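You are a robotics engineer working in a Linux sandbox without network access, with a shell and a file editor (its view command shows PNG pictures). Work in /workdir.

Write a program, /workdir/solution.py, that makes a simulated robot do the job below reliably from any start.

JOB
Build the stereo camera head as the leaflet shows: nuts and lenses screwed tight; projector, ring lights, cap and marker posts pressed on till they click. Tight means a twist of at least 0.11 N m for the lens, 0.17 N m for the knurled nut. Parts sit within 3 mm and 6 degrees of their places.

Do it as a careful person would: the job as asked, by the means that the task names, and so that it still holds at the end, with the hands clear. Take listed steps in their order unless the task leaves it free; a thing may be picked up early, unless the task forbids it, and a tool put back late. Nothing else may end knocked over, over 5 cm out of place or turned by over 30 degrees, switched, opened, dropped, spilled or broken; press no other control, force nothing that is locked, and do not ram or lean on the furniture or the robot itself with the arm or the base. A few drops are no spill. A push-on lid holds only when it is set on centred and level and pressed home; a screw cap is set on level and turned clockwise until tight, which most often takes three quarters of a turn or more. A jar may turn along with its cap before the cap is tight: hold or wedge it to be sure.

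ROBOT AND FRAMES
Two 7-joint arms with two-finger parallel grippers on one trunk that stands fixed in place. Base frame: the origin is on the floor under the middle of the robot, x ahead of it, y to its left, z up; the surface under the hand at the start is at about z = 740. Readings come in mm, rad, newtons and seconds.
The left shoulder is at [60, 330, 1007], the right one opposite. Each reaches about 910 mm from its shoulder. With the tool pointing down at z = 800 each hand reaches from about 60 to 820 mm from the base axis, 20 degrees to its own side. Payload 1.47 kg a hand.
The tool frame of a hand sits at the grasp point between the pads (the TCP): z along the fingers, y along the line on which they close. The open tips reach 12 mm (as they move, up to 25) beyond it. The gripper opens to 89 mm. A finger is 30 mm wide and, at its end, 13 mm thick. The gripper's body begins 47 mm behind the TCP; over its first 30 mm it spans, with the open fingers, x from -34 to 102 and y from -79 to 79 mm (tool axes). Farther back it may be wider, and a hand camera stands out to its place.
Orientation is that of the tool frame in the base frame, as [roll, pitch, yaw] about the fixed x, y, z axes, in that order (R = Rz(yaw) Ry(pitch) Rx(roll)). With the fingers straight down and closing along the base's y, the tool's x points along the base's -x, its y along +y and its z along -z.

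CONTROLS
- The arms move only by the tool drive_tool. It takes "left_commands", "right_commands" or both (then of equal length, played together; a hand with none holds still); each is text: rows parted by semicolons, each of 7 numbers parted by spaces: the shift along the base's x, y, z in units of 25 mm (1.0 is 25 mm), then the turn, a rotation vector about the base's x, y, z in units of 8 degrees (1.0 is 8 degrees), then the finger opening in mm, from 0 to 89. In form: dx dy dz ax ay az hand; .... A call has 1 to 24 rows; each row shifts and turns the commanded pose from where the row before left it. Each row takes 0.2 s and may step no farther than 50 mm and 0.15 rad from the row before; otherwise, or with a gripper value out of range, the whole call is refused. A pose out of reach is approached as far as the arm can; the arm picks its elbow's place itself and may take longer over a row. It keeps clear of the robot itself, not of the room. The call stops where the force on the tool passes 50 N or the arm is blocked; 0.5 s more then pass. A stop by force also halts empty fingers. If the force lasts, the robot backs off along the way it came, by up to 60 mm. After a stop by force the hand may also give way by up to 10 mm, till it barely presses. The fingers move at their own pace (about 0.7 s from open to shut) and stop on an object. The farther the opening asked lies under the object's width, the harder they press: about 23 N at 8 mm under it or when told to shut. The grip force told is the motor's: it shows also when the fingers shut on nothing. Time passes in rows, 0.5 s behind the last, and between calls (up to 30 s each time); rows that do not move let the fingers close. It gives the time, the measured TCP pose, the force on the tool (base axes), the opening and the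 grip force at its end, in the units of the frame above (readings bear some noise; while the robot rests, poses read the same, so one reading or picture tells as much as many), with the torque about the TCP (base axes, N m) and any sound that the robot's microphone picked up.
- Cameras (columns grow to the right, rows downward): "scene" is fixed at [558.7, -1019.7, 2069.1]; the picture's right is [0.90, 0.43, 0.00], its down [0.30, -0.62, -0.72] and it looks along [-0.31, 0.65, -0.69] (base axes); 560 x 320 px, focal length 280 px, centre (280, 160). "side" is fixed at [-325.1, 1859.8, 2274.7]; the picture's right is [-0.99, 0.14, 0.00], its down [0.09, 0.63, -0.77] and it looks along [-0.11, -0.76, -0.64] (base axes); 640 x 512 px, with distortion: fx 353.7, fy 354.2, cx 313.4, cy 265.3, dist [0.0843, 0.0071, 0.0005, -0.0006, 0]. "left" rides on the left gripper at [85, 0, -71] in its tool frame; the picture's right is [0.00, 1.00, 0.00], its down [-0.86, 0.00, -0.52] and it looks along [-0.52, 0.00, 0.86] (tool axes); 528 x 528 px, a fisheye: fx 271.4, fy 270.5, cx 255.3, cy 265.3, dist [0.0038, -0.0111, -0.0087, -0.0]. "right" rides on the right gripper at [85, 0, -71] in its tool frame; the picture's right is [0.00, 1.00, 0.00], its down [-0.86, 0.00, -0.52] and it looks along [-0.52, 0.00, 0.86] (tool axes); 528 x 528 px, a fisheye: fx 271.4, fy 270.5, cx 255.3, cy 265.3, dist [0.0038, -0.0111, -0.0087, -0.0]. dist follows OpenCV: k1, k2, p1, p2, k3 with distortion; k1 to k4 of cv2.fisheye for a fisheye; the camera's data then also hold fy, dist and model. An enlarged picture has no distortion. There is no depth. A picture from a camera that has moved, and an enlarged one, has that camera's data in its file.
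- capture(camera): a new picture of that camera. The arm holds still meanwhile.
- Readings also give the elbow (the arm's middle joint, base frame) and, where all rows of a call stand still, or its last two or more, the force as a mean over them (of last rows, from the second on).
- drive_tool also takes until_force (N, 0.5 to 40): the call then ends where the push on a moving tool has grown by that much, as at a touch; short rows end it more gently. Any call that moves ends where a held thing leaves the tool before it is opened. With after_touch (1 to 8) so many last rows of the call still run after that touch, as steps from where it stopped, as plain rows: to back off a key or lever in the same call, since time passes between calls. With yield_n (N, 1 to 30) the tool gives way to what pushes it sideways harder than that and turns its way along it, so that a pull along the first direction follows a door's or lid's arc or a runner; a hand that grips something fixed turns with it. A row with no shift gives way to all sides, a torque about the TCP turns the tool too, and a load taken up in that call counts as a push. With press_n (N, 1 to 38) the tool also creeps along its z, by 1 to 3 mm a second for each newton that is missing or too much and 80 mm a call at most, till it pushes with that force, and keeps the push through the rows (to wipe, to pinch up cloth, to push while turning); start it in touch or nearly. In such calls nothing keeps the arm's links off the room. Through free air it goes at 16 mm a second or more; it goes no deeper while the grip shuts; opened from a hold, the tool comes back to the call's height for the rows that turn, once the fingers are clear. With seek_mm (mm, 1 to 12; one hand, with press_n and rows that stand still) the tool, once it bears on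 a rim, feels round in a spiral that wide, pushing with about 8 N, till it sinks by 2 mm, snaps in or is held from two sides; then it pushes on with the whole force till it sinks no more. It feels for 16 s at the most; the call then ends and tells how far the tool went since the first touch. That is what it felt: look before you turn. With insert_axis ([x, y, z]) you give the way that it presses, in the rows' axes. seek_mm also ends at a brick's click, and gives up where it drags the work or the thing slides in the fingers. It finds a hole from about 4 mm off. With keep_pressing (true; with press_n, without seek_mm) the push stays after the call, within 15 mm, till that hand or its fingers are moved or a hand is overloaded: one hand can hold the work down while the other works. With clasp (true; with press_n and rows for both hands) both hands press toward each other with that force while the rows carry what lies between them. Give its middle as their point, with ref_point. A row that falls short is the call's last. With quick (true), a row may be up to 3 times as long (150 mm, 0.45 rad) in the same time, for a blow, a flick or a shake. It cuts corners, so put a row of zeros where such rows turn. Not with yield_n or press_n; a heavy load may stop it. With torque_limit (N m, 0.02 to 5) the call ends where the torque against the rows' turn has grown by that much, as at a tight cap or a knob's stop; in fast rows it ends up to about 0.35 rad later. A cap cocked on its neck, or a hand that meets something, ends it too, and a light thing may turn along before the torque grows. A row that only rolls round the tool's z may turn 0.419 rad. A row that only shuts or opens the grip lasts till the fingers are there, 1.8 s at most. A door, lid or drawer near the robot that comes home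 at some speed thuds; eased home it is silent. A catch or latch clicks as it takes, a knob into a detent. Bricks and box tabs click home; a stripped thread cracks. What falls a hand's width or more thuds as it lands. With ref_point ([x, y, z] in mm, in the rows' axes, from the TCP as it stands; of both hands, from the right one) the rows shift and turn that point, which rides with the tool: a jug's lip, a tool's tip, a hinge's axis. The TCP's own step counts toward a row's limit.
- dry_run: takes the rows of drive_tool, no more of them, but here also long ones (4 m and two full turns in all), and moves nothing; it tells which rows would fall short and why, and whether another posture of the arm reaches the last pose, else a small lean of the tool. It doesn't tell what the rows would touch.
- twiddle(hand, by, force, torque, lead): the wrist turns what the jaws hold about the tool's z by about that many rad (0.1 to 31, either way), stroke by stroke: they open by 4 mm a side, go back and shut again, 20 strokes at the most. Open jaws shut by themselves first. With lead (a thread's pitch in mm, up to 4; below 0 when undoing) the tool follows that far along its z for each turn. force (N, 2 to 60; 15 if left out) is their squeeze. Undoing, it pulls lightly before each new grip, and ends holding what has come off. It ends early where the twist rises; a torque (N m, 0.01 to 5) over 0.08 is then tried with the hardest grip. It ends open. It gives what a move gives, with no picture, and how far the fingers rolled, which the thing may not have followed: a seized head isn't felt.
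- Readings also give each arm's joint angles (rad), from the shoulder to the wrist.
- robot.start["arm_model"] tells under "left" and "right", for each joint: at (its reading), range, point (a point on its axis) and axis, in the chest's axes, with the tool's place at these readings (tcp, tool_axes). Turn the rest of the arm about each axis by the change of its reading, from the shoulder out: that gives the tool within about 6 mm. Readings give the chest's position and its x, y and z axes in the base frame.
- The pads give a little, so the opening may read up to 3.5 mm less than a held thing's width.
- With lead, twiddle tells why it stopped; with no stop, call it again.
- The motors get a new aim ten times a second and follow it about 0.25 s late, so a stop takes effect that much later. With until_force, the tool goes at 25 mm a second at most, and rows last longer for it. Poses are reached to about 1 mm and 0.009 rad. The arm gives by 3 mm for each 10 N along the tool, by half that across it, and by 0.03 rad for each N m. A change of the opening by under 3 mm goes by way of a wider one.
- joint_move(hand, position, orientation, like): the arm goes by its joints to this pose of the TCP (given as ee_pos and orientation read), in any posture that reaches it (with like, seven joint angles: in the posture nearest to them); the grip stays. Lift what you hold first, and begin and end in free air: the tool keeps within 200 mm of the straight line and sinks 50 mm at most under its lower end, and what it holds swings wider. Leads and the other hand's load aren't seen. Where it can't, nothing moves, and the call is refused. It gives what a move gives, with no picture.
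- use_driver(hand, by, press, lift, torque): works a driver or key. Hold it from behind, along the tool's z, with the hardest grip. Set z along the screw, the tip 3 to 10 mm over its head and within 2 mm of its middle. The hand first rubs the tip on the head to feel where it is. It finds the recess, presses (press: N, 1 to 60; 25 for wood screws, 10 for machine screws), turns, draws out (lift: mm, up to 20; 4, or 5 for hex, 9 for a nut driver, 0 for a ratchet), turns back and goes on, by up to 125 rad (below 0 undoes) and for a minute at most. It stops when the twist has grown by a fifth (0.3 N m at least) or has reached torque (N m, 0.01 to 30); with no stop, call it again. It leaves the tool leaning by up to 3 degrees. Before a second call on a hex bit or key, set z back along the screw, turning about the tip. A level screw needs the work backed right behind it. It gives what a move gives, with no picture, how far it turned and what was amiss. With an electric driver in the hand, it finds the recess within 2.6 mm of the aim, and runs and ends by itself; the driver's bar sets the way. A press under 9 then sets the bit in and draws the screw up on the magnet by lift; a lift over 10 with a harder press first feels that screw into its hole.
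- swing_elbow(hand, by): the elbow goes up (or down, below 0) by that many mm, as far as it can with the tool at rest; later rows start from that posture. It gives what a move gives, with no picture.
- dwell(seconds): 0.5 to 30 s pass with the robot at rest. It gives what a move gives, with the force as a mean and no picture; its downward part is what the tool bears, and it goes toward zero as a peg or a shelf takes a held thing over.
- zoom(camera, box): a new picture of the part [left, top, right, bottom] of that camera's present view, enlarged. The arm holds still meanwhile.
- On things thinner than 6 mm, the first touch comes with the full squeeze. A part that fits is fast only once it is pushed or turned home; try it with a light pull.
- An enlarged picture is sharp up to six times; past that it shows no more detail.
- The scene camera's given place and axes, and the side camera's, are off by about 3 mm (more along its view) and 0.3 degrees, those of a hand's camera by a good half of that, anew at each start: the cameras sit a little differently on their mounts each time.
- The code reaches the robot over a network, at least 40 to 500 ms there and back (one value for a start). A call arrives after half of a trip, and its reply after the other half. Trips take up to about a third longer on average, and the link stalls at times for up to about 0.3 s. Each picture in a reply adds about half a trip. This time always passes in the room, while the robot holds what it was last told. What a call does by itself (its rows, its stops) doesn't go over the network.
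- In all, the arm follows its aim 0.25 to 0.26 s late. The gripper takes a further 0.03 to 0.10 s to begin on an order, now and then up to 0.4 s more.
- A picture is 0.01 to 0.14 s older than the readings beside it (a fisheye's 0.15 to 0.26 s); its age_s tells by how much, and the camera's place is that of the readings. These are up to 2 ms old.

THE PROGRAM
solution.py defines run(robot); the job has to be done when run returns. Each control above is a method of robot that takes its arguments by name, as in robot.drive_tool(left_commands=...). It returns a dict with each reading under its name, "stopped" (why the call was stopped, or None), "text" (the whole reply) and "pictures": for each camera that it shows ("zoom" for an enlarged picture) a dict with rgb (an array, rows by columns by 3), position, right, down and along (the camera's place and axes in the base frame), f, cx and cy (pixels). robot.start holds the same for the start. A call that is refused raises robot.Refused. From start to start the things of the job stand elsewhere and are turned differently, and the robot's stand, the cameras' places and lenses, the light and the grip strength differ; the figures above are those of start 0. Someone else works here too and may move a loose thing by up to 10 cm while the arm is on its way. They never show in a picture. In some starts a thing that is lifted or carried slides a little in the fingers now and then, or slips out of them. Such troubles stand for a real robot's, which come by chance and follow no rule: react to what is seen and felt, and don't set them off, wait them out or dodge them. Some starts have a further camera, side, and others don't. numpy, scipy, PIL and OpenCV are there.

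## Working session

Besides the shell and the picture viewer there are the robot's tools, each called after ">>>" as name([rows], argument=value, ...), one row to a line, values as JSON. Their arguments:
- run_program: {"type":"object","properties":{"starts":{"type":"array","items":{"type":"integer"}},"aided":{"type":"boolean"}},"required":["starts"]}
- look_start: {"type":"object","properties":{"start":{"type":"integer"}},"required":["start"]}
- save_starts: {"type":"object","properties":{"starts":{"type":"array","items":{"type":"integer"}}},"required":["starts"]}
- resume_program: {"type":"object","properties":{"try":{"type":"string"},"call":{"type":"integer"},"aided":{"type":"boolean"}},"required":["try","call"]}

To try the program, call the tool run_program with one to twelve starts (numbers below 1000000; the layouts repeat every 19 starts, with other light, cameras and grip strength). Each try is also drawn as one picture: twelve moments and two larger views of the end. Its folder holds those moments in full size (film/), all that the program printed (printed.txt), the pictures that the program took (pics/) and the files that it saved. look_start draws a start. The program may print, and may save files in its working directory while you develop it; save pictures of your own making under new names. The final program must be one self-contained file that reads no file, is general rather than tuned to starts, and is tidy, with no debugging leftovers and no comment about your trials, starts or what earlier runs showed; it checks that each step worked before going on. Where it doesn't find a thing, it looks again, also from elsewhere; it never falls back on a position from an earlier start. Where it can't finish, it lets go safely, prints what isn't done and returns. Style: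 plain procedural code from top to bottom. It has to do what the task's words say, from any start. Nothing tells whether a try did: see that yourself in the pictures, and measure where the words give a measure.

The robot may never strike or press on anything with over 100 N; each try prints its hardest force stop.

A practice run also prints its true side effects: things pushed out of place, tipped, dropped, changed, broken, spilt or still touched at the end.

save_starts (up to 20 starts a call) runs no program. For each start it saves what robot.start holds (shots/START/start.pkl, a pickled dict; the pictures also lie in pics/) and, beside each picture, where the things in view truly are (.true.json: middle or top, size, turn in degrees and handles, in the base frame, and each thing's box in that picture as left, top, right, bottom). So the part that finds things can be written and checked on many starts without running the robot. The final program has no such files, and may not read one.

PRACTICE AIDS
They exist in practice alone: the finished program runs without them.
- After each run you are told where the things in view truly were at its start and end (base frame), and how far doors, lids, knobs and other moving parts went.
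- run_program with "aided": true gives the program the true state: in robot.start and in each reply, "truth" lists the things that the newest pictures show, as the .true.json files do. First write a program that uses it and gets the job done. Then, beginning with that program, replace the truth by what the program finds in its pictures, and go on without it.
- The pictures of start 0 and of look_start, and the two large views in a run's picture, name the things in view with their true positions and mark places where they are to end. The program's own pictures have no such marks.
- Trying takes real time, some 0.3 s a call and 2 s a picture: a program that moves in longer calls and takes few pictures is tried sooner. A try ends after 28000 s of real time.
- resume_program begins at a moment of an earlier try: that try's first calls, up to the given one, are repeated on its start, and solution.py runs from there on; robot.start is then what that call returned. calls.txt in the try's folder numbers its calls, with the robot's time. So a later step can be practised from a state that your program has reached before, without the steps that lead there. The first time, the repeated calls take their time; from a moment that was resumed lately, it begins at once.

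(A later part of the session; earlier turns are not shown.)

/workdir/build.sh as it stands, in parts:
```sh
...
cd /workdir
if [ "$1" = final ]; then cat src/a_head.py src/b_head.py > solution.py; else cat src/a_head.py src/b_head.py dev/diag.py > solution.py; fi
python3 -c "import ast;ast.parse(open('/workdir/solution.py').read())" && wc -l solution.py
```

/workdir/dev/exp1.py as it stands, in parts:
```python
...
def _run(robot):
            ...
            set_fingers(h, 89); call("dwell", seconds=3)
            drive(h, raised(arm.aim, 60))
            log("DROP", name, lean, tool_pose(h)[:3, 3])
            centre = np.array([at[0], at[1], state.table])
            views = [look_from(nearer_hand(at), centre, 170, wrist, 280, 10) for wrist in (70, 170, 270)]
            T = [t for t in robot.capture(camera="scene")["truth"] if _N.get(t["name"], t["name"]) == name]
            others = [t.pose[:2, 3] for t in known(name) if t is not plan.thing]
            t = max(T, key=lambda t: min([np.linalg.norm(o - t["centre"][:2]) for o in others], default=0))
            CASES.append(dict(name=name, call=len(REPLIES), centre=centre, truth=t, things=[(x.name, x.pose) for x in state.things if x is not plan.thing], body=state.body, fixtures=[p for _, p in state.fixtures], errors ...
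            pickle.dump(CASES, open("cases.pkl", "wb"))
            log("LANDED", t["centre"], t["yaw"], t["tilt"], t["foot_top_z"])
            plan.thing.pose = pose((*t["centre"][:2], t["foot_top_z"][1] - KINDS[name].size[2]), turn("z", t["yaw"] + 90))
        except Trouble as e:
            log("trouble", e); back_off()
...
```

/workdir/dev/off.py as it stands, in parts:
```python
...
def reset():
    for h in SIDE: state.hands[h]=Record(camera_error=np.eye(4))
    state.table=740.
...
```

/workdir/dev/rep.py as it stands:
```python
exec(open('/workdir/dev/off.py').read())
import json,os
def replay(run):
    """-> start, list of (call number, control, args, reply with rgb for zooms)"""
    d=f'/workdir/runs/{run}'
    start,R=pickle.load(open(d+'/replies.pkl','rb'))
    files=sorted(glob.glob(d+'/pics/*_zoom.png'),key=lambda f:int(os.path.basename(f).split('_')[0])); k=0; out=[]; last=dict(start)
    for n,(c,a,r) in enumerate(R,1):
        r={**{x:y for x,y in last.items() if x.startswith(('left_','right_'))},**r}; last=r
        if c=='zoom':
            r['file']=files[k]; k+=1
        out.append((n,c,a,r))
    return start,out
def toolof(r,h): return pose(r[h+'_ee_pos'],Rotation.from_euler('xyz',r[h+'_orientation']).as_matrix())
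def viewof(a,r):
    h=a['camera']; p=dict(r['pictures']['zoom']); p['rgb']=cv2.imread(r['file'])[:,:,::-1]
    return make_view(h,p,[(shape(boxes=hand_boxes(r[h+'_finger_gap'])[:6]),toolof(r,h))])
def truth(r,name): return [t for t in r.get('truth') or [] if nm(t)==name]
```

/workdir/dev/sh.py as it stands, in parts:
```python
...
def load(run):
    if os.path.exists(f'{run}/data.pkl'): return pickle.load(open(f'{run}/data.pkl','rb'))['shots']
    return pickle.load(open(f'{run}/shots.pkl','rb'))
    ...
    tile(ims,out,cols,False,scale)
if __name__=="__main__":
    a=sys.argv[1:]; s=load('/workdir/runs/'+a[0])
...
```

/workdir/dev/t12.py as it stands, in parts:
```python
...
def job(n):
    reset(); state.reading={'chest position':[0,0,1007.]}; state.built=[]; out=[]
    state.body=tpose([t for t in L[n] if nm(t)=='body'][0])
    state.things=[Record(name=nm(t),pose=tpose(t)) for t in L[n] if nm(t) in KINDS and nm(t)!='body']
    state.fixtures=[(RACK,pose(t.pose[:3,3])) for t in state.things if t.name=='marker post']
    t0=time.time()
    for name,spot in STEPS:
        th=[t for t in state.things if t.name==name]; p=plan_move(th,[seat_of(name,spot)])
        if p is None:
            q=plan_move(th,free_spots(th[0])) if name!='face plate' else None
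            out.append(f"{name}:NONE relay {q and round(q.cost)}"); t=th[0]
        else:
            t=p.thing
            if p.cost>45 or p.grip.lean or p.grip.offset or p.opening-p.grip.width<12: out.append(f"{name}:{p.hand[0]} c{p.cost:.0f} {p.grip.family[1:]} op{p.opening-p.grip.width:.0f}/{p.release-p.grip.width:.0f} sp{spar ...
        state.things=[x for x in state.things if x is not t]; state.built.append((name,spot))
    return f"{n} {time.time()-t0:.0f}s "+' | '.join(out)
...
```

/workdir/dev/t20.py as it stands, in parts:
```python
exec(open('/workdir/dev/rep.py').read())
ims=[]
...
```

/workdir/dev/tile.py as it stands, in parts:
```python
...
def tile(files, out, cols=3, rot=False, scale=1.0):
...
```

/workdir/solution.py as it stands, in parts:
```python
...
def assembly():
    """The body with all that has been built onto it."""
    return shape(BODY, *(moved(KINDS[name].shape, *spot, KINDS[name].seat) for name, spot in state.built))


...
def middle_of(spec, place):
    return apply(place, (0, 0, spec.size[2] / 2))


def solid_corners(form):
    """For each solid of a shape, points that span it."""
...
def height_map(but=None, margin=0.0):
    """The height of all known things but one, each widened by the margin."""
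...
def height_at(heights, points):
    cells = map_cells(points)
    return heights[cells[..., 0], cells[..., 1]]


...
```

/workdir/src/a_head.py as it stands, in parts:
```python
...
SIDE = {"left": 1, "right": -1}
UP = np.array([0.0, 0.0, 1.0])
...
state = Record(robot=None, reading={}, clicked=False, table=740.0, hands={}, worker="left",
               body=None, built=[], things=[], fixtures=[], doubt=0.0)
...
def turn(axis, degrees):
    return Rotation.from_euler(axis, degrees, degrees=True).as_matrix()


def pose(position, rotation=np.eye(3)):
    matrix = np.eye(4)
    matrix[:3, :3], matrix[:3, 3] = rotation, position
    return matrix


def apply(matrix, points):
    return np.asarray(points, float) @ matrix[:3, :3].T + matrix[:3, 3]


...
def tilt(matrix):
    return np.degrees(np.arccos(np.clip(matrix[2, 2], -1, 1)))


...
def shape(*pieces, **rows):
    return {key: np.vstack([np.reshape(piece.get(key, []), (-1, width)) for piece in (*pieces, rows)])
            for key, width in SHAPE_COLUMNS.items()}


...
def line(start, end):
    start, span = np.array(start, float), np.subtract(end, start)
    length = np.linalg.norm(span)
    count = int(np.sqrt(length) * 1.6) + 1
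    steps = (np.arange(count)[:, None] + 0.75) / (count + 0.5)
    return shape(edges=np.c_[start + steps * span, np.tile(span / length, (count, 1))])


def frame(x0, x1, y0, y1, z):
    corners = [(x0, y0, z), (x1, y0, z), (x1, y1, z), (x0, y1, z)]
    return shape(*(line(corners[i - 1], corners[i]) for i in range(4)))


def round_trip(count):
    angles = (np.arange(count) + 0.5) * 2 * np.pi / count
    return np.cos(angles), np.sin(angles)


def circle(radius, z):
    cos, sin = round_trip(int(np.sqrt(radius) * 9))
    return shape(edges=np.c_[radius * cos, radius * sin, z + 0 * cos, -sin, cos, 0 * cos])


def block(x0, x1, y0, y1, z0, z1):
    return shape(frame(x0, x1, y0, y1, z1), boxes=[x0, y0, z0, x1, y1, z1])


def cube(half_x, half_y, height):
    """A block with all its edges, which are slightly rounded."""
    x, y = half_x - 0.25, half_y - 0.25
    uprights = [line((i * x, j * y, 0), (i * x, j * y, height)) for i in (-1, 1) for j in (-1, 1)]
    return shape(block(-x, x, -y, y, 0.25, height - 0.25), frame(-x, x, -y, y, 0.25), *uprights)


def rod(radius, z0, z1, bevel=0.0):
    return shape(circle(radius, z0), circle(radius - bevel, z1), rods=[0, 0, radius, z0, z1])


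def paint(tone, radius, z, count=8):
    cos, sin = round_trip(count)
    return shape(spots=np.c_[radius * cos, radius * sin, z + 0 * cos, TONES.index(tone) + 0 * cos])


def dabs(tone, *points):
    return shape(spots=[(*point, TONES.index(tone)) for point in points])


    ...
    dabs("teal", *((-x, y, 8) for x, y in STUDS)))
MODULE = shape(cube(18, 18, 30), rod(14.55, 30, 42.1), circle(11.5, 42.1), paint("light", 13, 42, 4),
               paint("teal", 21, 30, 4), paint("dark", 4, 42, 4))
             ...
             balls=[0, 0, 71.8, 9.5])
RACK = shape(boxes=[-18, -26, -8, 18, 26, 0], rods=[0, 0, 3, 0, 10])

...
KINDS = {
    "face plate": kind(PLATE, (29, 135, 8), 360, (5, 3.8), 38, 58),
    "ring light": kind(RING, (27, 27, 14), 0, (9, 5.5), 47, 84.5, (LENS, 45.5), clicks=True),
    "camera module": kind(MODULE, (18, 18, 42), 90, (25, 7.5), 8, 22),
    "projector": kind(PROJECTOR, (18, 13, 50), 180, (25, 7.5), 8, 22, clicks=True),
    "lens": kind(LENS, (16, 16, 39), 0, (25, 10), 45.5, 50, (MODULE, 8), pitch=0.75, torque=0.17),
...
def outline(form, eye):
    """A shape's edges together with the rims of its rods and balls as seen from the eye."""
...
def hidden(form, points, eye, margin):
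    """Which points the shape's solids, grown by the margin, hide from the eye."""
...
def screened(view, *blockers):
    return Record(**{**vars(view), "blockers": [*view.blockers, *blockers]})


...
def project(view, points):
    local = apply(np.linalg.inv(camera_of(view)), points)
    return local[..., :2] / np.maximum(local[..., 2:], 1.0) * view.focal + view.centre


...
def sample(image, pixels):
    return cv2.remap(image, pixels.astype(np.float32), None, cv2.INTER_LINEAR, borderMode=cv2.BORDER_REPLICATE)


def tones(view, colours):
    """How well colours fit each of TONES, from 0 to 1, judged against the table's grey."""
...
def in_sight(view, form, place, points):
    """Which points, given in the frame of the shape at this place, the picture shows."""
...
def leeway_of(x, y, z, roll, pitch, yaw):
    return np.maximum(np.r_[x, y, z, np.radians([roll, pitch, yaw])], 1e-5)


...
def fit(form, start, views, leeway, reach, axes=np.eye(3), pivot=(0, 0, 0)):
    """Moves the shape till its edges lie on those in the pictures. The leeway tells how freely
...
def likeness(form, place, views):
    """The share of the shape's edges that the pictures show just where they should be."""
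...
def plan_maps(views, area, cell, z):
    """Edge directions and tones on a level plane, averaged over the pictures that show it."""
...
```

```bash
cd /workdir; grep -hE " via | at \(|joint_move|refused" runs/024_start114/log.txt runs/024_start117/log.txt| cut -c1-260; for s in 114 117 124; do grep -hE "DROP|LANDED|trouble" runs/024_start$s/log.txt | cut -c1-150; done
```

```text
  34   117 via (400, 480, 950, 120) [0.18, -0.36, -0.56, 2.4, -0.21, 1.06, -1.29]
  36   122 via (750, 450, 900, 120) [-0.03, 1.01, -0.38, 0.73, 0.32, 1.44, -1.33]
  38   126 via (700, 200, 900, 120) [0.45, 0.73, -0.38, 1.23, 0.27, 1.23, -0.99]
  40   131 at (380, 350, 1000, 70) [0.5, -0.61, -0.45, 2.44, -0.27, 1.28, -1.72]
  41   133 joint_move 1.8000000000000114 [0.07, -0.54, -0.11, 2.44, -0.06, 1.24, -1.92] [379.5, 349.5, 999.7] None .8, -0.6, 0.9] | right_torque: [0.01, 0.0, 0.0] | right_finger_gap: 88.8 | right_finger_force: 0.1 | right_joint angles: [0.37, -0.576, -0.36, 2.
  43   137 via (400, 480, 950, 120) [-0.19, -0.32, -0.22, 2.41, -0.07, 1.04, -1.4]
  45   142 via (750, 450, 900, 120) [-0.14, 1.0, -0.1, 0.71, 0.09, 1.43, -1.25]
  47   146 via (700, 200, 900, 120) [0.23, 0.71, -0.04, 1.22, 0.03, 1.22, -0.86]
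  49   150 at (500, 300, 980, 70) [0.07, -0.11, 0.0, 2.13, 0.0, 1.12, -1.85]
  50   152 joint_move 1.5999999999999943 [-0.13, -0.11, 0.19, 2.12, 0.02, 1.12, -1.87] [500.3, 299.7, 980.1] None 4, 0.7, -0.3] | right_torque: [0.0, -0.01, 0.0] | right_finger_gap: 88.8 | right_finger_force: 0.0 | right_joint angles: [0.37, -0.576, -0.36, 2.4
  52   155 via (400, 480, 950, 120) [-0.39, -0.31, -0.03, 2.4, -0.01, 1.05, -1.46]
  54   160 via (750, 450, 900, 120) [-0.19, 1.0, 0.05, 0.71, -0.04, 1.43, -1.21]
  56   165 via (700, 200, 900, 120) [0.13, 0.7, 0.11, 1.24, -0.07, 1.2, -0.81]
  58   169 at (560, 250, 950, 70) [-0.08, 0.14, 0.25, 1.93, -0.04, 1.08, -1.73]
  59   170 joint_move 1.5 [0.17, 0.14, -0.01, 1.93, -0.0, 1.08, -1.75] [559.9, 249.8, 950.1] None 0.4, -0.2] | right_torque: [0.01, -0.01, -0.02] | right_finger_gap: 88.8 | right_finger_force: 0.1 | right_joint angles: [0.37, -0.576, -0.36, 2.435, -0.197, 1.25
  61   174 via (400, 480, 950, 120) [-0.14, -0.33, -0.26, 2.41, -0.09, 1.05, -1.39]
  63   179 via (750, 450, 900, 120) [-0.12, 0.99, -0.13, 0.75, 0.12, 1.4, -1.26]
  65   183 via (700, 200, 900, 120) [0.28, 0.71, -0.12, 1.22, 0.08, 1.21, -0.89]
  67   187 at (620, 330, 950, 70) [0.02, 0.32, -0.02, 1.67, 0.01, 1.15, -1.93]
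  68   189 joint_move 1.1999999999999886 [0.02, 0.32, -0.02, 1.68, 0.01, 1.15, -1.92] [620.4, 330.4, 949.7] None -0.4, 0.4] | right_torque: [-0.01, -0.02, 0.0] | right_finger_gap: 88.8 | right_finger_force: 0.1 | right_joint angles: [0.37, -0.576, -0.361, 2.43
  33   100 via (400, 480, 950, 120) [2.18, 0.36, -2.63, 2.41, 0.2, 1.06, -1.63]
  35   104 via (750, 450, 900, 120) [2.74, -1.07, -2.5, 0.7, -0.56, 1.48, -1.05]
  37   107 via (700, 200, 900, 120) [2.87, -0.84, -2.36, 1.22, -0.58, 1.3, -0.56]
  39   112 at (380, 350, 1000, 70) [2.25, 0.7, -2.49, 2.42, 0.42, 1.34, -2.39]
  40   117 joint_move 5.300000000000011 [-0.28, -0.55, 0.18, 2.44, 0.1, 1.25, -2.08] [379.4, 350.1, 999.9] None 3, -0.7, 0.2] | right_torque: [0.01, 0.01, 0.01] | right_finger_gap: 88.7 | right_finger_force: 0.1 | right_joint angles: [0.3, -0.56, -0.305, 2.426
  42   120 via (400, 480, 950, 120) [-0.55, -0.31, 0.12, 2.41, 0.04, 1.04, -1.5]
  44   124 via (750, 450, 900, 120) [-0.26, 1.0, 0.21, 0.74, -0.18, 1.42, -1.16]
  46   128 via (700, 200, 900, 120) [0.03, 0.72, 0.27, 1.24, -0.19, 1.21, -0.75]
  48   131 at (500, 300, 980, 70) [-0.3, -0.11, 0.36, 2.12, 0.04, 1.13, -1.89]
  49   132 joint_move 1.0999999999999943 [-0.16, -0.1, 0.22, 2.12, 0.03, 1.13, -1.88] [499.4, 299.8, 979.4] None 0, 0.1, -1.2] | right_torque: [0.02, 0.0, -0.03] | right_finger_gap: 88.7 | right_finger_force: 0.0 | right_joint angles: [0.3, -0.56, -0.305, 2.42
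  51   135 via (400, 480, 950, 120) [-0.42, -0.31, 0.0, 2.41, -0.0, 1.04, -1.46]
  53   141 via (750, 450, 900, 120) [-0.2, 1.0, 0.08, 0.73, -0.07, 1.42, -1.2]
  55   144 via (700, 200, 900, 120) [0.11, 0.71, 0.14, 1.22, -0.1, 1.22, -0.8]
  57   147 at (560, 250, 950, 70) [-0.11, 0.14, 0.28, 1.92, -0.04, 1.08, -1.73]
  58   148 joint_move 1.200000000000017 [0.08, 0.14, 0.08, 1.93, -0.01, 1.08, -1.75] [560.0, 249.9, 949.8] None .5, 0.1, -0.3] | right_torque: [0.03, 0.0, 0.04] | right_finger_gap: 88.7 | right_finger_force: 0.1 | right_joint angles: [0.3, -0.56, -0.305, 2.426
  60   152 via (400, 480, 950, 120) [-0.14, -0.32, -0.26, 2.4, -0.09, 1.05, -1.39]
  62   156 via (750, 450, 900, 120) [-0.12, 1.0, -0.13, 0.72, 0.12, 1.42, -1.26]
  64   160 via (700, 200, 900, 120) [0.25, 0.7, -0.08, 1.23, 0.06, 1.21, -0.88]
  66   163 at (620, 330, 950, 70) [0.03, 0.31, -0.03, 1.69, 0.01, 1.14, -1.92]
  67   164 joint_move 1.0 [0.03, 0.32, -0.03, 1.69, 0.01, 1.14, -1.92] [619.7, 330.0, 949.6] None -0.1, 0.1] | right_torque: [-0.03, -0.01, -0.03] | right_finger_gap: 88.7 | right_finger_force: 0.1 | right_joint angles: [0.3, -0.56, -0.305, 2.426, -0.168, 1.26
  81   218 DROP projector 60 [484.5 152.7 896.3]
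  87   233 LANDED [442.0, 244.0, 753.0] -70.0 90 [740.0, 766.0]
 102   270 DROP camera module 60 [ 583.7 -114.   898.9]
 108   285 LANDED [591.0, -68.0, 775.0] 81.0 85 [748.0, 802.0]
 125   329 DROP camera module 30 [670.8 212.9 859.2]
 131   344 LANDED [692.0, 216.0, 761.0] -158.0 0 [740.0, 782.0]
 150   388 DROP face plate 20 [675.9   3.2 881.5]
 156   401 LANDED [676.0, 20.0, 748.0] -87.0 9 [740.0, 757.0]
 171   440 DROP nut 85 [ 604.6 -146.6  896.4]
 178   456 LANDED [640.0, -103.0, 752.0] -171.0 90 [740.0, 764.0]
 193   493 DROP nut 60 [605.9 130.6 895.5]
 199   508 LANDED [619.0, 147.0, 752.0] 108.0 90 [735.0, 769.0]
 214   546 DROP lens 30 [ 580.9 -331.8  858.2]
 220   561 LANDED [570.0, -328.0, 756.0] 90.0 89 [733.0, 778.0]
 235   597 DROP lens 30 [544.8 221.5 871. ]
 241   612 LANDED [572.0, 297.0, 756.0] -124.0 90 [737.0, 774.0]
 257   661 DROP cap 85 [545.7  29.4 951.4]
 270   694 LANDED [509.0, 74.0, 746.0] 71.0 0 [740.0, 753.0]
 286   733 DROP ring light 60 [620.3 -93.9 898.3]
 292   748 LANDED [658.0, -98.0, 766.0] 14.0 15 [752.0, 781.0]
 299   769 trouble the ring light has moved
 315   808 DROP marker post 60 [627.3 -37.5 895.7]
 321   823 LANDED [643.0, 1.0, 765.0] 120.0 80 [747.0, 784.0]
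 334   857 DROP marker post 85 [473.6 -79.3 895.9]
 341   874 LANDED [494.0, -69.0, 753.0] -39.0 81 [734.0, 771.0]
 355   911 DROP marker post 85 [502.9  70.7 896.8]
 362   928 LANDED [474.0, 54.0, 755.0] -152.0 86 [741.0, 769.0]
  80   185 DROP projector 30 [562.6 161.3 894.9]
  86   197 LANDED [465.0, 145.0, 757.0] -92.0 90 [740.0, 773.0]
  98   223 DROP camera module 60 [480.2 232.3 895. ]
 104   235 LANDED [503.0, 216.0, 758.0] -117.0 90 [740.0, 776.0]
 109   247 trouble the camera module is not where it was
 111   254 trouble the arm does not reach that far
 112   258 trouble the arm does not reach that far
 113   262 trouble the arm does not reach that far
 129   293 DROP lens 60 [632.8 -70.5 895.5]
 135   306 LANDED [663.0, -66.0, 756.0] 103.0 90 [738.0, 774.0]
 148   335 DROP lens 85 [573.4 164.8 909.3]
 155   348 LANDED [522.0, 167.0, 756.0] -92.0 90 [738.0, 774.0]
 172   379 DROP cap 30 [628.1 -10.3 870.3]
 178   391 LANDED [654.0, -20.0, 746.0] 176.0 180 [740.0, 753.0]
 180   403 trouble the arm does not reach that far
 196   432 DROP ring light 85 [ 563.9 -139.2  895.1]
 203   447 LANDED [544.0, -167.0, 756.0] -145.0 158 [737.0, 775.0]
 218   478 DROP marker post 60 [499.5  33.8 921. ]
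 224   490 LANDED [496.0, 39.0, 753.0] 73.0 81 [734.0, 771.0]
 239   522 DROP marker post 85 [531.  -61.4 893.6]
 246   536 LANDED [531.0, 7.0, 758.0] 66.0 106 [735.0, 781.0]
 260   566 DROP marker post 60 [470.8 107.3 896.4]
 266   578 LANDED [462.0, 113.0, 755.0] 93.0 90 [744.0, 766.0]
  85   186 DROP projector 30 [ 356.3 -103.6  921.2]
  91   198 LANDED [394.0, -56.0, 765.0] -3.0 0 [740.0, 790.0]
 104   219 DROP camera module 30 [ 398.3 -182.9  887.7]
 110   231 LANDED [419.0, -189.0, 761.0] 94.0 0 [740.0, 782.0]
 123   258 DROP camera module 60 [418.  107.5 902.7]
 129   271 LANDED [353.0, 45.0, 760.0] 45.0 108 [736.0, 784.0]
 142   292 DROP face plate 20 [547.5  54.7 878.3]
 148   302 LANDED [544.0, 42.0, 744.0] -90.0 0 [740.0, 748.0]
 162   330 DROP nut 60 [ 405.7 -254.1  895.8]
 168   343 LANDED [341.0, -284.0, 752.0] 138.0 90 [740.0, 764.0]
 186   383 DROP nut 60 [385.1 114.4 900.3]
 192   396 LANDED [401.0, 167.0, 748.0] -152.0 180 [740.0, 757.0]
 205   423 DROP lens 30 [381.2  78.  894.5]
 211   436 LANDED [394.0, 55.0, 762.0] 126.0 35 [733.0, 790.0]
 226   466 DROP lens 60 [ 415.4 -102.9  894.2]
 232   477 LANDED [368.0, 6.0, 756.0] 146.0 90 [738.0, 774.0]
 233   483 trouble the arm does not reach that far
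 248   507 DROP ring light 30 [452.3 129.2 899.3]
 254   520 LANDED [464.0, 218.0, 747.0] 79.0 180 [740.0, 754.0]
 268   550 DROP ring light 85 [ 490.5 -141.8  905.5]
 275   564 LANDED [467.0, -204.0, 747.0] 126.0 0 [740.0, 754.0]
 288   593 DROP marker post 85 [327.4 -15.5 933.2]
 295   607 LANDED [393.0, -9.0, 759.0] 43.0 110 [736.0, 782.0]
 308   631 DROP marker post 30 [314.6 -74.6 899.3]
 314   643 LANDED [308.0, -118.0, 748.0] 58.0 88 [734.0, 762.0]
 329   672 DROP marker post 30 [380.5  84.9 942.3]
 335   684 LANDED [372.0, 139.0, 748.0] -82.0 88 [734.0, 762.0]
```

```bash
cd /workdir; cat > dev/cases.py <<'EOF'
exec(open('/workdir/dev/rep.py').read())
def load_cases(runs):
    out=[]
    for run in runs:
        start,R=replay(run); C=pickle.load(open(f'/workdir/runs/{run}/cases.pkl','rb'))
        for c in C:
            Z=[(a,r) for n,k,a,r in R if k=='zoom' and n<=c['call']][-3:]
            c['run']=run; c['zooms']=Z
            ts=truth(Z[-1][1],c['name']) or [c['truth']]
            c['truth']=min(ts,key=lambda t:np.linalg.norm(np.subtract(t['centre'],c['truth']['centre'])))
            out.append(c)
    return out
def setup(c):
    reset(); state.reading={'chest position':[0,0,1007.]}
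    for h in SIDE: state.hands[h].camera_error=c['errors'][h]
    state.body=c['body']; state.built=c['built']; state.fixtures=[(RACK,p) for p in c['fixtures']]
    state.things=[Record(name=n,pose=p,fast=False) for n,p in c['things']]
    return [viewof(a,r) for a,r in c['zooms']]
def crop(v,point,rad=45,size=130):
    u=project(v,np.array(point,float)); s=rad*v.focal/np.linalg.norm(point-v.mount[:3,3])
    M=np.array([[size/2/s,0,size/2-u[0]*size/2/s],[0,size/2/s,size/2-u[1]*size/2/s]])
    return cv2.warpAffine(np.clip(v.image[:,:,::-1],0,255).astype(np.uint8),M,(size,size),flags=cv2.INTER_CUBIC)
EOF
cat > dev/t22.py <<'EOF'
exec(open('/workdir/dev/cases.py').read())
C=load_cases([f'024_start{n}' for n in (114,117,124)])
ims=[]
for i,c in enumerate(C):
    V=setup(c)
    for v in V:
        im=crop(v,np.array(c['truth']['centre']),50); cv2.putText(im,f"{i} t{c['truth']['tilt']}",(2,12),0,.4,(0,255,255)); ims.append(im)
tile(ims,'v/a.png',12)
EOF
python3 dev/t22.py
```

```text
(no output)
```

View /workdir/v/a.png

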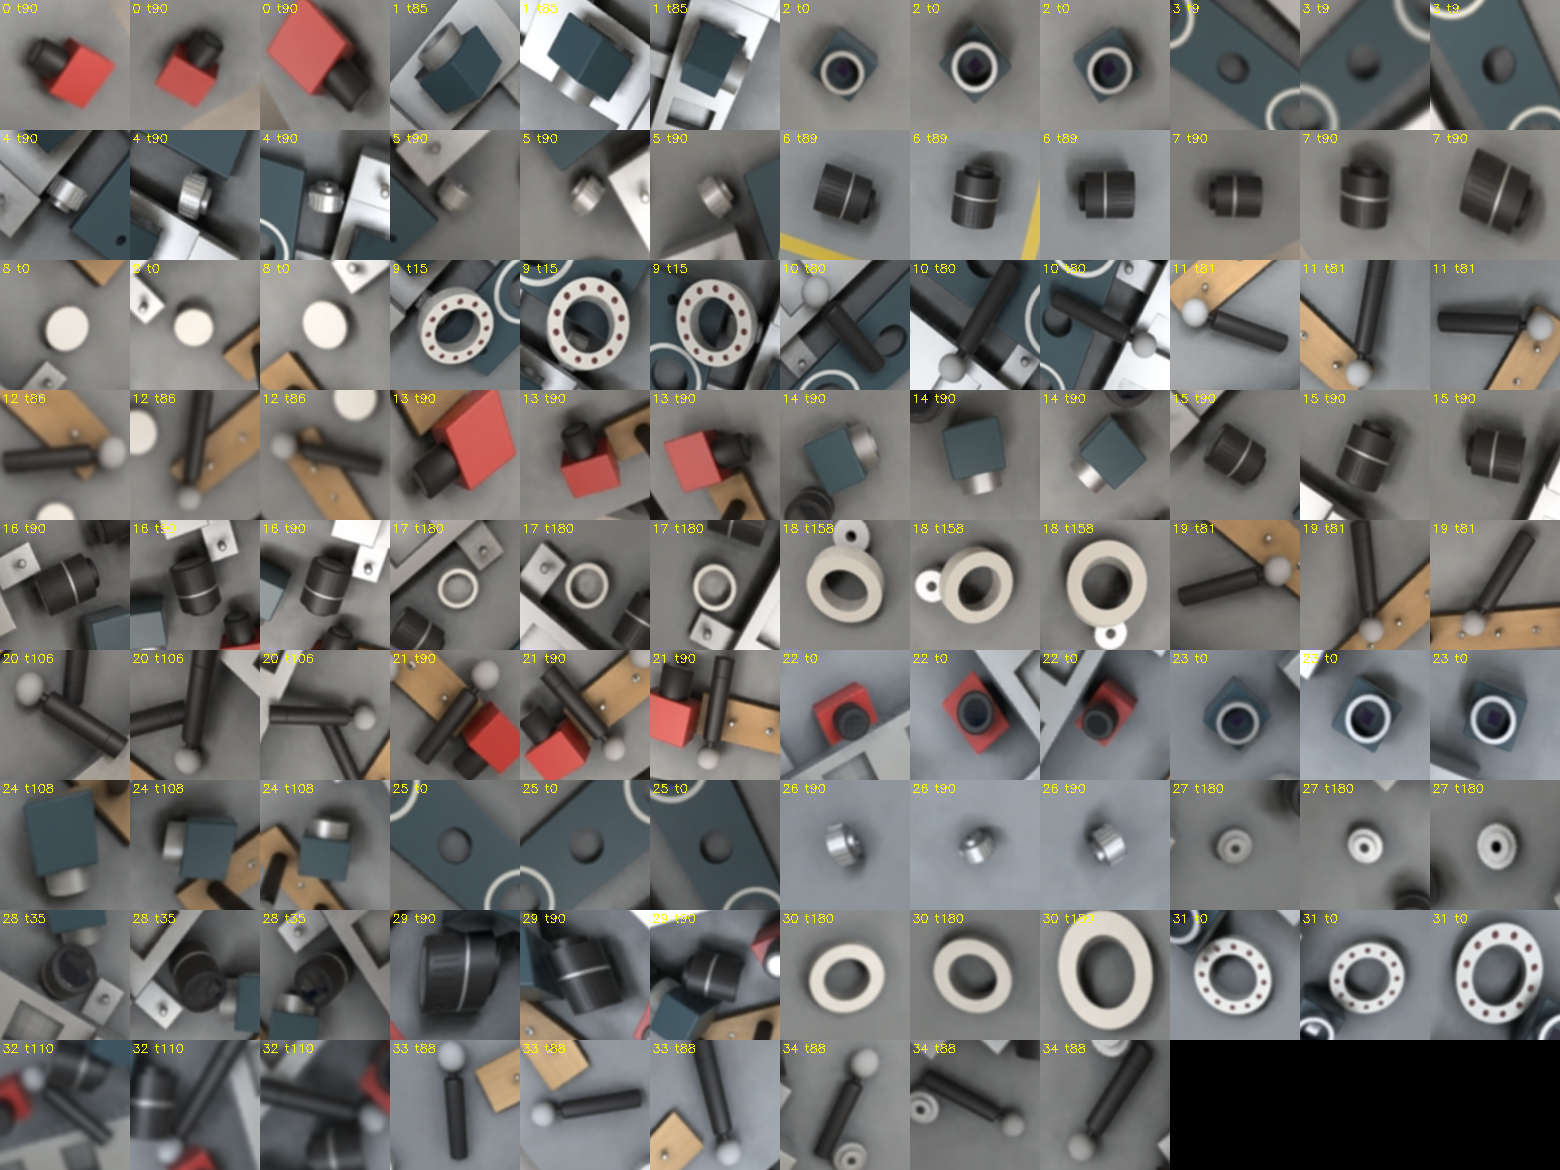

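```bash
cd /workdir; nproc; python3 - <<'EOF'
p='src/a_head.py'; s=open(p).read()
s=s.replace('''def cube(half_x, half_y, height):
    """A block with all its edges, which are slightly rounded."""
    x, y = half_x - 0.25, half_y - 0.25
    uprights = [line((i * x, j * y, 0), (i * x, j * y, height)) for i in (-1, 1) for j in (-1, 1)]
    return shape(block(-x, x, -y, y, 0.25, height - 0.25), frame(-x, x, -y, y, 0.25), *uprights)
''','''def cube(half_x, half_y, height, tone):
    """A block with all its edges, which are slightly rounded, and with colour on its sides and bottom."""
    x, y, z = half_x - 0.25, half_y - 0.25, height / 2
    uprights = [line((i * x, j * y, 0), (i * x, j * y, height)) for i in (-1, 1) for j in (-1, 1)]
    faces = [(i * x, j * y, z + k * z) for i, j, k in product((-1, -0.6, 0.6, 1), repeat=3)
             if k < 1 and np.isclose(abs(i * j * k), 0.36)]
    return shape(block(-x, x, -y, y, 0.25, height - 0.25), frame(-x, x, -y, y, 0.25), *uprights, dabs(tone, *faces))
''')
old=s[s.index('MODULE = shape('):s.index('RACK = shape(')]
new='''MODULE = shape(cube(18, 18, 30, "teal"), rod(14.55, 30, 42.1), circle(11.5, 42.1), paint("light", 13, 42, 4),
               paint("teal", 21, 30, 4), paint("dark", 4, 42, 4))
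PROJECTOR = shape(cube(18, 12.8, 30, "red"), rod(11, 30, 50.3, 1.2), circle(7, 50.3), paint("dark", 6, 50, 4),
                  paint("dark", 11, 42), dabs("red", *((x, y, 30) for x in (-15, 15) for y in (-9, 0, 9))))
NUT = shape(rod(12.4, 4.2, 17, 0.15), circle(3.5, 17), rod(7.5, 0, 4), circle(3.2, 0),
            paint("light", 8, 17), paint("light", 10, 4.2))
LENS = shape(rod(16.05, 5.2, 38.8, 0.3), circle(16.05, 20), circle(11.85, 39.3), rod(11, 0, 5),
             paint("dark", 14, 39), paint("dark", 6, 39, 4), paint("dark", 6, 0, 4), paint("dark", 13.5, 5.2),
             paint("dark", 16, 10), paint("dark", 16, 33))
RING = shape(rod(27, 0.2, 14), circle(17.1, 14), circle(17.1, 0.2),
             *(paint("white", radius, z) for radius in (18.7, 25.5) for z in (0.2, 14)))
CAP = shape(rod(14.5, 0.4, 12.6, 0.1), circle(11.2, 0.4), paint("white", 11, 12.6), paint("white", 1.5, 12.6, 4),
            paint("white", 12.8, 0.4))
POST = shape(rod(6.95, -0.2, 58), paint("light", 4, 80.5, 4), paint("light", 9.5, 71.8),
             *(paint("dark", 7, z) for z in (7, 25, 45)), balls=[0, 0, 71.8, 9.5])
'''
s=s.replace(old,new)
open(p,'w').write(s)
EOF
cat > dev/hunt1.py <<'EOF'
exec(open('/workdir/dev/cases.py').read())
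import multiprocessing as mp
def from_above(form, place, points):
    eyes = apply(np.linalg.inv(place), [place[:3, 3] + (150 * cos, 150 * sin, 400) for cos, sin in zip(*round_trip(5))])
    return 1 - np.mean([hidden(form, points[:, :3], eye, -0.45) for eye in eyes], axis=0)
def colour_match(form, place, views):
    marks = {}
    spots0 = form["spots"]
    spots0 = spots0[~np.isin(spots0[:, 3], (0, 4)) | (from_above(form, place, spots0) > 0.7)]
    for view in views:
        spots = spots0[in_sight(view, form, place, spots0[:, :3])] if len(spots0) else []
        if len(spots):
            fits = tones(view, sample(view.image, project(view, apply(place, spots[:, :3]))[None])[0])
            for tone, row in zip(spots[:, 3].astype(int), fits.T):
                marks.setdefault(tone, []).append(row[tone])
    return min((np.mean(row) for row in marks.values()), default=0.8)
def marks_from_above(form, place):
    edges = outline(form, apply(np.linalg.inv(place), (0.1, 0.1, 400)))
    edges = edges[np.abs(edges[:, 3:] @ place[2, :3]) < 0.5]
    edges, spots = (rows[from_above(form, place, rows) > 0.7] for rows in (edges, form["spots"]))
    return edges[::len(edges) // 120 + 1], spots
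def candidates(spec, search, rest, count, cell=2.5, yaws=None):
    area = search.area
    border = 60 if spec.size[1] > 100 else 26
    edges, spots = marks_from_above(spec.shape, rest)
    edges = edges[::len(edges) // 60 + 1]
    best = best_yaw = None
    def layers_at(point):
        key = cell, border, 4 * round(point[2] / 4)
        if key not in search.maps:
            wide = np.add(area, np.array([-1, 1, -1, 1]) * border * cell)
            search.maps[key] = plan_maps(search.views, wide, cell, state.table + key[2]).astype(np.float32)
        i, j = np.rint(point[:2] / cell).astype(int) + border
        return search.maps[key][:, i:i - 2 * border, j:j - 2 * border]
    for yaw in yaws:
        place = pose((0, 0, 0), turn("z", yaw)) @ rest
        score = 0
        for point, along in zip(apply(place, edges[:, :3]), edges[:, 3:] @ place[:3, :3].T):
            layers, (u, v) = layers_at(point), along[:2].astype(np.float32)
            score = score + (v * v - u * u) * layers[0] - 2 * u * v * layers[1]
        score = np.maximum(score / len(edges), 0)
        for tone in set(spots[:, 3].astype(int)):
            chosen = apply(place, spots[spots[:, 3] == tone, :3])
            score *= 0.15 + 0.85 * sum(layers_at(point)[2 + tone] for point in chosen) / len(chosen)
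        if best is None:
            best, best_yaw = score, np.zeros(score.shape)
        best_yaw[score > best] = yaw
        best = np.maximum(best, score)
    best *= search.floor < state.table + middle_of(spec, rest)[2]
    result, near = [], int(spec.size[0] / cell)
    for _ in range(count):
        i, j = np.unravel_index(best.argmax(), best.shape)
        found = pose((area[0] + i * cell, area[2] + j * cell, state.table), turn("z", best_yaw[i, j]))
        result.append((found @ rest, best[i, j]))
        best[max(i - near, 0):i + near, max(j - near, 0):j + near] = 0
    return result
def all_rests(name):
    spec = KINDS[name]
    if name == "face plate":
        turns = [turn("x", a) @ turn("y", b) for a in (0, -8, 8, -16, 16) for b in range(-80, 81, 20)]
    elif name == "marker post":
        turns = [turn("y", a) for a in (0, *range(46, 131, 14))]
    else:
        turns = [turn("y", a) @ turn("z", b) for a in range(0, 181, 30) for b in range(0, spec.symmetry if a % 180 and spec.symmetry else 1, 30)]
    solid = np.vstack(list(solid_corners(spec.shape)))
    out = []
    for t in turns:
        low = (solid @ t.T)[:, 2].min(); mid = t @ (0, 0, spec.size[2] / 2)
        for foot in (0, 10, 22, 34, 46):
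            out.append(pose((-mid[0], -mid[1], foot - low), t))
    return out
def hunt(name, views, centre):
    spec = KINDS[name]
    area = np.repeat(centre[:2], 2) + (-150, 150, -150, 150)
    grid = np.dstack(np.meshgrid(np.arange(area[0], area[1], 2.5), np.arange(area[2], area[3], 2.5), indexing="ij"))
    search = Record(views=views, area=area, maps={}, floor=height_at(height_map(), grid))
    step = 5 if name == "face plate" else 10 if name == "marker post" else 15
    found = []
    t0 = time.time()
    for rest in all_rests(name):
        flat = abs(rest[2, 2]) > .999
        found += candidates(spec, search, rest, 3, yaws=np.arange(0, max(spec.symmetry, 1) if flat else 360, step))
    found.sort(key=lambda p: -p[1])
    t1 = time.time()
    blockers = [(assembly(), state.body)] + [(KINDS[t.name].shape, t.pose) for t in state.things if np.linalg.norm(t.pose[:2, 3] - centre[:2]) < 220]
    sv = [screened(v, *blockers) for v in views]
    res = []
    for k, (g, rough) in enumerate(found[:40]):
        p = fit(spec.shape, g, views, leeway_of(6, 6, 6, 15, 15, 15), 5.0, pivot=UP * spec.size[2] / 2)
        res.append((likeness(spec.shape, p, sv), colour_match(spec.shape, p, sv), rough, k, p, g))
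    return res, t1 - t0, time.time() - t1
def job(i):
    c = C[i]; V = setup(c); spec = KINDS[c['name']]
    res, ta, tb = hunt(c['name'], V, c['centre'])
    tc = np.array(c['truth']['centre'])
    def ok(p): return np.linalg.norm(middle_of(spec, p) - tc) < 5 and abs(tilt(p) - c['truth']['tilt']) < 8
    res.sort(key=lambda r: -r[0] * r[1])
    good = [r for r in res if ok(r[4])]; bad = [r for r in res if not ok(r[4])]
    f = lambda r: f"l{r[0]:.2f} c{r[1]:.2f} r{r[2]:.2f} #{r[3]} d{np.linalg.norm(middle_of(spec, r[4]) - tc):.0f} t{tilt(r[4]):.0f}"
    print(i, c['name'], 't', c['truth']['tilt'], 'OK ' if ok(res[0][4]) else 'BAD', len(good), good and f(good[0]), '| bad', bad and f(bad[0]), f"{ta:.0f}+{tb:.0f}s", flush=True)
    return res
C = load_cases([f'024_start{n}' for n in (114,117,124)])
if __name__ == '__main__':
    with mp.Pool(2) as P: R = P.map(job, [int(a) for a in sys.argv[1:]] or range(len(C)), 1)
    pickle.dump(R, open('/workdir/dev/hunt.pkl', 'wb'))
EOF
export OMP_NUM_THREADS=1 OPENBLAS_NUM_THREADS=1; time timeout 570 python3 dev/hunt1.py
```

```text
2
1 camera module t 85 BAD 4 l0.75 c0.17 r0.40 #7 d1 t85 | bad l0.48 c0.71 r0.43 #2 d9 t131 11+4s
0 projector t 90 OK  12 l0.73 c0.92 r0.32 #12 d2 t91 | bad l0.61 c0.89 r0.26 #25 d16 t152 19+4s
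2 camera module t 0 OK  2 l0.81 c0.53 r0.35 #2 d1 t0 | bad l0.39 c0.78 r0.31 #7 d98 t172 8+4s
4 nut t 90 BAD 0 [] | bad l0.55 c1.00 r0.52 #19 d98 t83 2+3s
5 nut t 90 BAD 0 [] | bad l0.50 c1.00 r0.62 #9 d91 t78 2+3s
6 lens t 89 OK  3 l0.81 c0.91 r0.39 #16 d1 t88 | bad l0.43 c0.93 r0.46 #4 d211 t64 3+4s
7 lens t 90 OK  2 l0.76 c0.92 r0.54 #4 d1 t88 | bad l0.47 c0.77 r0.47 #12 d221 t148 4+4s
8 cap t 0 OK  1 l0.72 c1.00 r0.45 #26 d2 t3 | bad l0.72 c1.00 r0.97 #0 d3 t10 2+3s
9 ring light t 15 OK  5 l0.88 c1.00 r0.79 #0 d2 t14 | bad l0.88 c1.00 r0.51 #4 d3 t165 3+3s
10 marker post t 80 OK  5 l0.69 c0.98 r0.38 #13 d2 t79 | bad l0.54 c1.00 r0.33 #35 d7 t93 6+4s
11 marker post t 81 OK  7 l0.75 c0.99 r0.38 #13 d1 t81 | bad l0.60 c0.99 r0.41 #10 d23 t100 5+3s
12 marker post t 86 OK  6 l0.67 c0.98 r0.57 #1 d1 t89 | bad l0.53 c0.94 r0.43 #7 d13 t99 5+3s
3 face plate t 9 OK  4 l0.89 c0.98 r0.58 #19 d2 t9 | bad l0.67 c0.80 r0.54 #33 d144 t88 82+5s
13 projector t 90 OK  11 l0.78 c0.95 r0.70 #0 d2 t90 | bad l0.68 c0.87 r0.33 #15 d14 t167 16+3s
15 lens t 90 OK  2 l0.75 c0.99 r0.49 #2 d0 t90 | bad l0.54 c0.91 r0.38 #11 d7 t86 3+3s
14 camera module t 90 BAD 1 l0.69 c0.00 r0.24 #7 d2 t91 | bad l0.58 c0.68 r0.26 #5 d2 t177 8+3s
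16 lens t 90 OK  2 l0.82 c1.00 r0.46 #13 d2 t88 | bad l0.40 c0.99 r0.42 #26 d8 t2 3+4s
17 cap t 180 OK  2 l0.79 c1.00 r0.81 #0 d4 t177 | bad l0.76 c1.00 r0.72 #6 d5 t163 2+3s
18 ring light t 158 BAD 3 l0.92 c1.00 r0.87 #1 d2 t158 | bad l0.92 c1.00 r0.71 #5 d2 t23 4+3s
19 marker post t 81 OK  5 l0.67 c0.86 r0.40 #14 d3 t79 | bad l0.52 c0.97 r0.34 #36 d24 t101 7+4s
20 marker post t 106 OK  2 l0.65 c0.95 r0.40 #18 d2 t105 | bad l0.58 c0.96 r0.54 #1 d6 t98 6+3s
21 marker post t 90 OK  1 l0.53 c0.94 r0.49 #2 d2 t88 | bad l0.45 c0.92 r0.48 #5 d15 t90 5+3s
23 camera module t 0 OK  2 l0.77 c0.59 r0.34 #12 d1 t1 | bad l0.40 c1.00 r0.33 #15 d185 t150 7+3s
22 projector t 0 OK  2 l0.84 c0.96 r0.65 #0 d1 t0 | bad l0.56 c0.72 r0.24 #10 d8 t161 13+3s
24 camera module t 108 BAD 0 [] | bad l0.49 c0.80 r0.29 #29 d221 t152 7+3s
26 nut t 90 BAD 0 [] | bad l0.53 c1.00 r0.60 #3 d180 t65 2+3s
27 nut t 180 OK  1 l0.83 c1.00 r0.75 #1 d1 t177 | bad l0.80 c1.00 r0.83 #0 d4 t0 2+3s
28 lens t 35 OK  1 l0.65 c1.00 r0.47 #13 d1 t34 | bad l0.56 c1.00 r0.44 #30 d4 t145 3+4s
29 lens t 90 BAD 0 [] | bad l0.48 c0.90 r0.48 #2 d11 t94 3+5s
30 ring light t 180 BAD 4 l0.84 c1.00 r0.99 #1 d1 t179 | bad l0.84 c1.00 r0.99 #0 d1 t1 4+4s
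31 ring light t 0 OK  3 l0.84 c0.94 r0.71 #3 d1 t0 | bad l0.83 c0.94 r0.73 #2 d1 t180 3+3s
34 marker post t 88 OK  4 l0.60 c0.97 r0.63 #0 d2 t88 | bad l0.52 c0.99 r0.34 #23 d24 t87 5+4s
25 face plate t 0 OK  2 l0.87 c0.99 r0.81 #0 d1 t0 | bad l0.71 c0.80 r0.67 #10 d152 t99 78+3smultiprocessing.pool.RemoteTraceback: 
"""
Traceback (most recent call last):
  File "/workdir/dev/hunt1.py", line 94, in job
    res, ta, tb = hunt(c['name'], V, c['centre'])
                  ~~~~^^^^^^^^^^^^^^^^^^^^^^^^^^^
  File "/workdir/dev/hunt1.py", line 82, in hunt
    found += candidates(spec, search, rest, 3, yaws=np.arange(0, max(spec.symmetry, 1) if flat else 360, step))
             ~~~~~~~~~~^^^^^^^^^^^^^^^^^^^^^^^^^^^^^^^^^^^^^^^^^^^^^^^^^^^^^^^^^^^^^^^^^^^^^^^^^^^^^^^^^^^^^^^^
  File "/workdir/dev/hunt1.py", line 49, in candidates
    best *= search.floor < state.table + middle_of(spec, rest)[2]
ValueError: operands could not be broadcast together with shapes (121,120) (120,120) (121,120) 
"""

The above exception was the direct cause of the following exception:

Traceback (most recent call last):
  File "/workdir/dev/hunt1.py", line 104, in <module>
    with mp.Pool(2) as P: R = P.map(job, [int(a) for a in sys.argv[1:]] or range(len(C)), 1)
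                              ~~~~~^^^^^^^^^^^^^^^^^^^^^^^^^^^^^^^^^^^^^^^^^^^^^^^^^^^^^^^^^
ValueError: operands could not be broadcast together with shapes (121,120) (120,120) (121,120) 

real	3m58.680s
user	7m28.426s
sys	0m2.605s
```

```bash
cd /workdir; python3 - <<'EOF'
p='dev/hunt1.py'; s=open(p).read()
s=s.replace("area = np.repeat(centre[:2], 2) + (-150, 150, -150, 150)","area = np.repeat(np.round(centre[:2]), 2) + (-150, 150, -150, 150)")
s=s.replace("    t1 = time.time()\n","    t1 = time.time()\n    global FOUND; FOUND = found\n")
s=s.replace("    return res\nC =","    near = [(k, round(float(r), 2), round(tilt(g))) for k, (g, r) in enumerate(FOUND) if np.linalg.norm(middle_of(spec, g) - tc) < 9]\n    print('     near', len(FOUND), near[:8], 'top', [(middle_of(spec, g).round().tolist(), round(float(r), 2)) for g, r in FOUND[:40:8]])\n    return res\nC =")
open(p,'w').write(s)
EOF
export OMP_NUM_THREADS=1 OPENBLAS_NUM_THREADS=1; time timeout 570 python3 dev/hunt1.py 4 5 24 26 29 32 33; cat > dev/t22.py <<'EOF'
exec(open('/workdir/dev/cases.py').read())
C=load_cases([f'024_start{n}' for n in (114,117,124)])
ims=[]
for i in (4,5,26,24,29,32):
    c=C[i]; V=setup(c)
    for v in V:
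        ims.append(np.clip(v.image[:,:,::-1],0,255).astype(np.uint8).copy()); u=project(v,np.array(c['truth']['centre'])); cv2.circle(ims[-1],tuple(map(int,u)),40,(0,255,255),1)
tile(ims,'v/a.png',6,False,.5)
EOF
python3 dev/t22.py
```

```text
4 nut t 90 BAD 1 l0.44 c1.00 r0.54 #17 d3 t89 | bad l0.54 c1.00 r0.49 #21 d98 t83 3+4s
5 nut t 90 BAD 0 [] | bad l0.46 c0.94 r0.47 #31 d8 t36 3+4s
     near 105 [(19, 0.52, 150), (27, 0.48, 120), (31, 0.47, 30), (46, 0.39, 180), (49, 0.38, 0), (50, 0.37, 120), (57, 0.35, 180), (62, 0.34, 0)] top [([565.0, 58.0, 763.0], 0.7), ([580.0, 62.0, 787.0], 0.63), ([460.0, 68.0, 752.0], 0.56), ([582.0, 112.0, 786.0], 0.49), ([538.0, 278.0, 774.0], 0.46)]
26 nut t 90 BAD 0 [] | bad l0.55 c1.00 r0.60 #2 d180 t65 3+4s
     near 105 [(17, 0.54, 90), (26, 0.45, 150), (28, 0.45, 30), (37, 0.41, 120), (48, 0.36, 0), (69, 0.3, 0), (71, 0.28, 180), (89, 0.24, 180)] top [([564.0, -2.0, 753.0], 0.63), ([566.0, -12.0, 775.0], 0.57), ([566.0, -20.0, 799.0], 0.54), ([594.0, -132.0, 786.0], 0.47), ([644.0, -104.0, 761.0], 0.43)]
24 camera module t 108 BAD 0 [] | bad l0.48 c0.80 r0.29 #31 d221 t152 9+5s
     near 105 [(28, 0.47, 90), (29, 0.47, 180), (30, 0.45, 150), (31, 0.45, 180), (33, 0.45, 120), (55, 0.38, 30), (69, 0.32, 0), (81, 0.29, 0)] top [([367.0, -376.0, 753.0], 0.6), ([324.0, -201.0, 761.0], 0.57), ([324.0, -201.0, 758.0], 0.53), ([544.0, -104.0, 787.0], 0.51), ([330.0, -204.0, 773.0], 0.45)]
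29 lens t 90 BAD 0 [] | bad l0.48 c0.90 r0.48 #2 d11 t94 4+6s
     near 255 [(0, 0.45, 90), (6, 0.39, 180)] top [([356.0, 46.0, 758.0], 0.45), ([532.0, 158.0, 771.0], 0.38), ([534.0, 160.0, 773.0], 0.33), ([556.0, -42.0, 764.0], 0.31), ([522.0, 73.0, 795.0], 0.29)]
32 marker post t 110 BAD 0 [] | bad l0.61 c0.91 r0.37 #18 d2 t100 8+5s
     near 105 [(21, 0.37, 120)] top [([376.0, 4.0, 761.0], 0.51), ([538.0, -26.0, 762.0], 0.42), ([374.0, -6.0, 795.0], 0.4), ([358.0, 27.0, 790.0], 0.34), ([366.0, 12.0, 772.0], 0.32)]
33 marker post t 88 OK  4 l0.66 c0.94 r0.57 #0 d1 t89 | bad l0.54 c0.93 r0.40 #15 d23 t96 8+4s
     near 120 [(7, 0.42, 88), (11, 0.4, 102), (39, 0.31, 74), (40, 0.31, 116)] top [([432.0, 132.0, 803.0], 0.49), ([425.0, 109.0, 827.0], 0.42), ([412.0, -166.0, 766.0], 0.38), ([335.0, 46.0, 812.0], 0.35), ([405.0, 2.0, 783.0], 0.34)]
     near 120 [(0, 0.57, 88)] top [([304.0, -116.0, 749.0], 0.57), ([446.0, -156.0, 766.0], 0.46), ([306.0, -112.0, 768.0], 0.39), ([442.0, -152.0, 776.0], 0.37), ([326.0, 41.0, 800.0], 0.36)]
real	0m37.356s
user	1m8.435s
sys	0m0.937s
```

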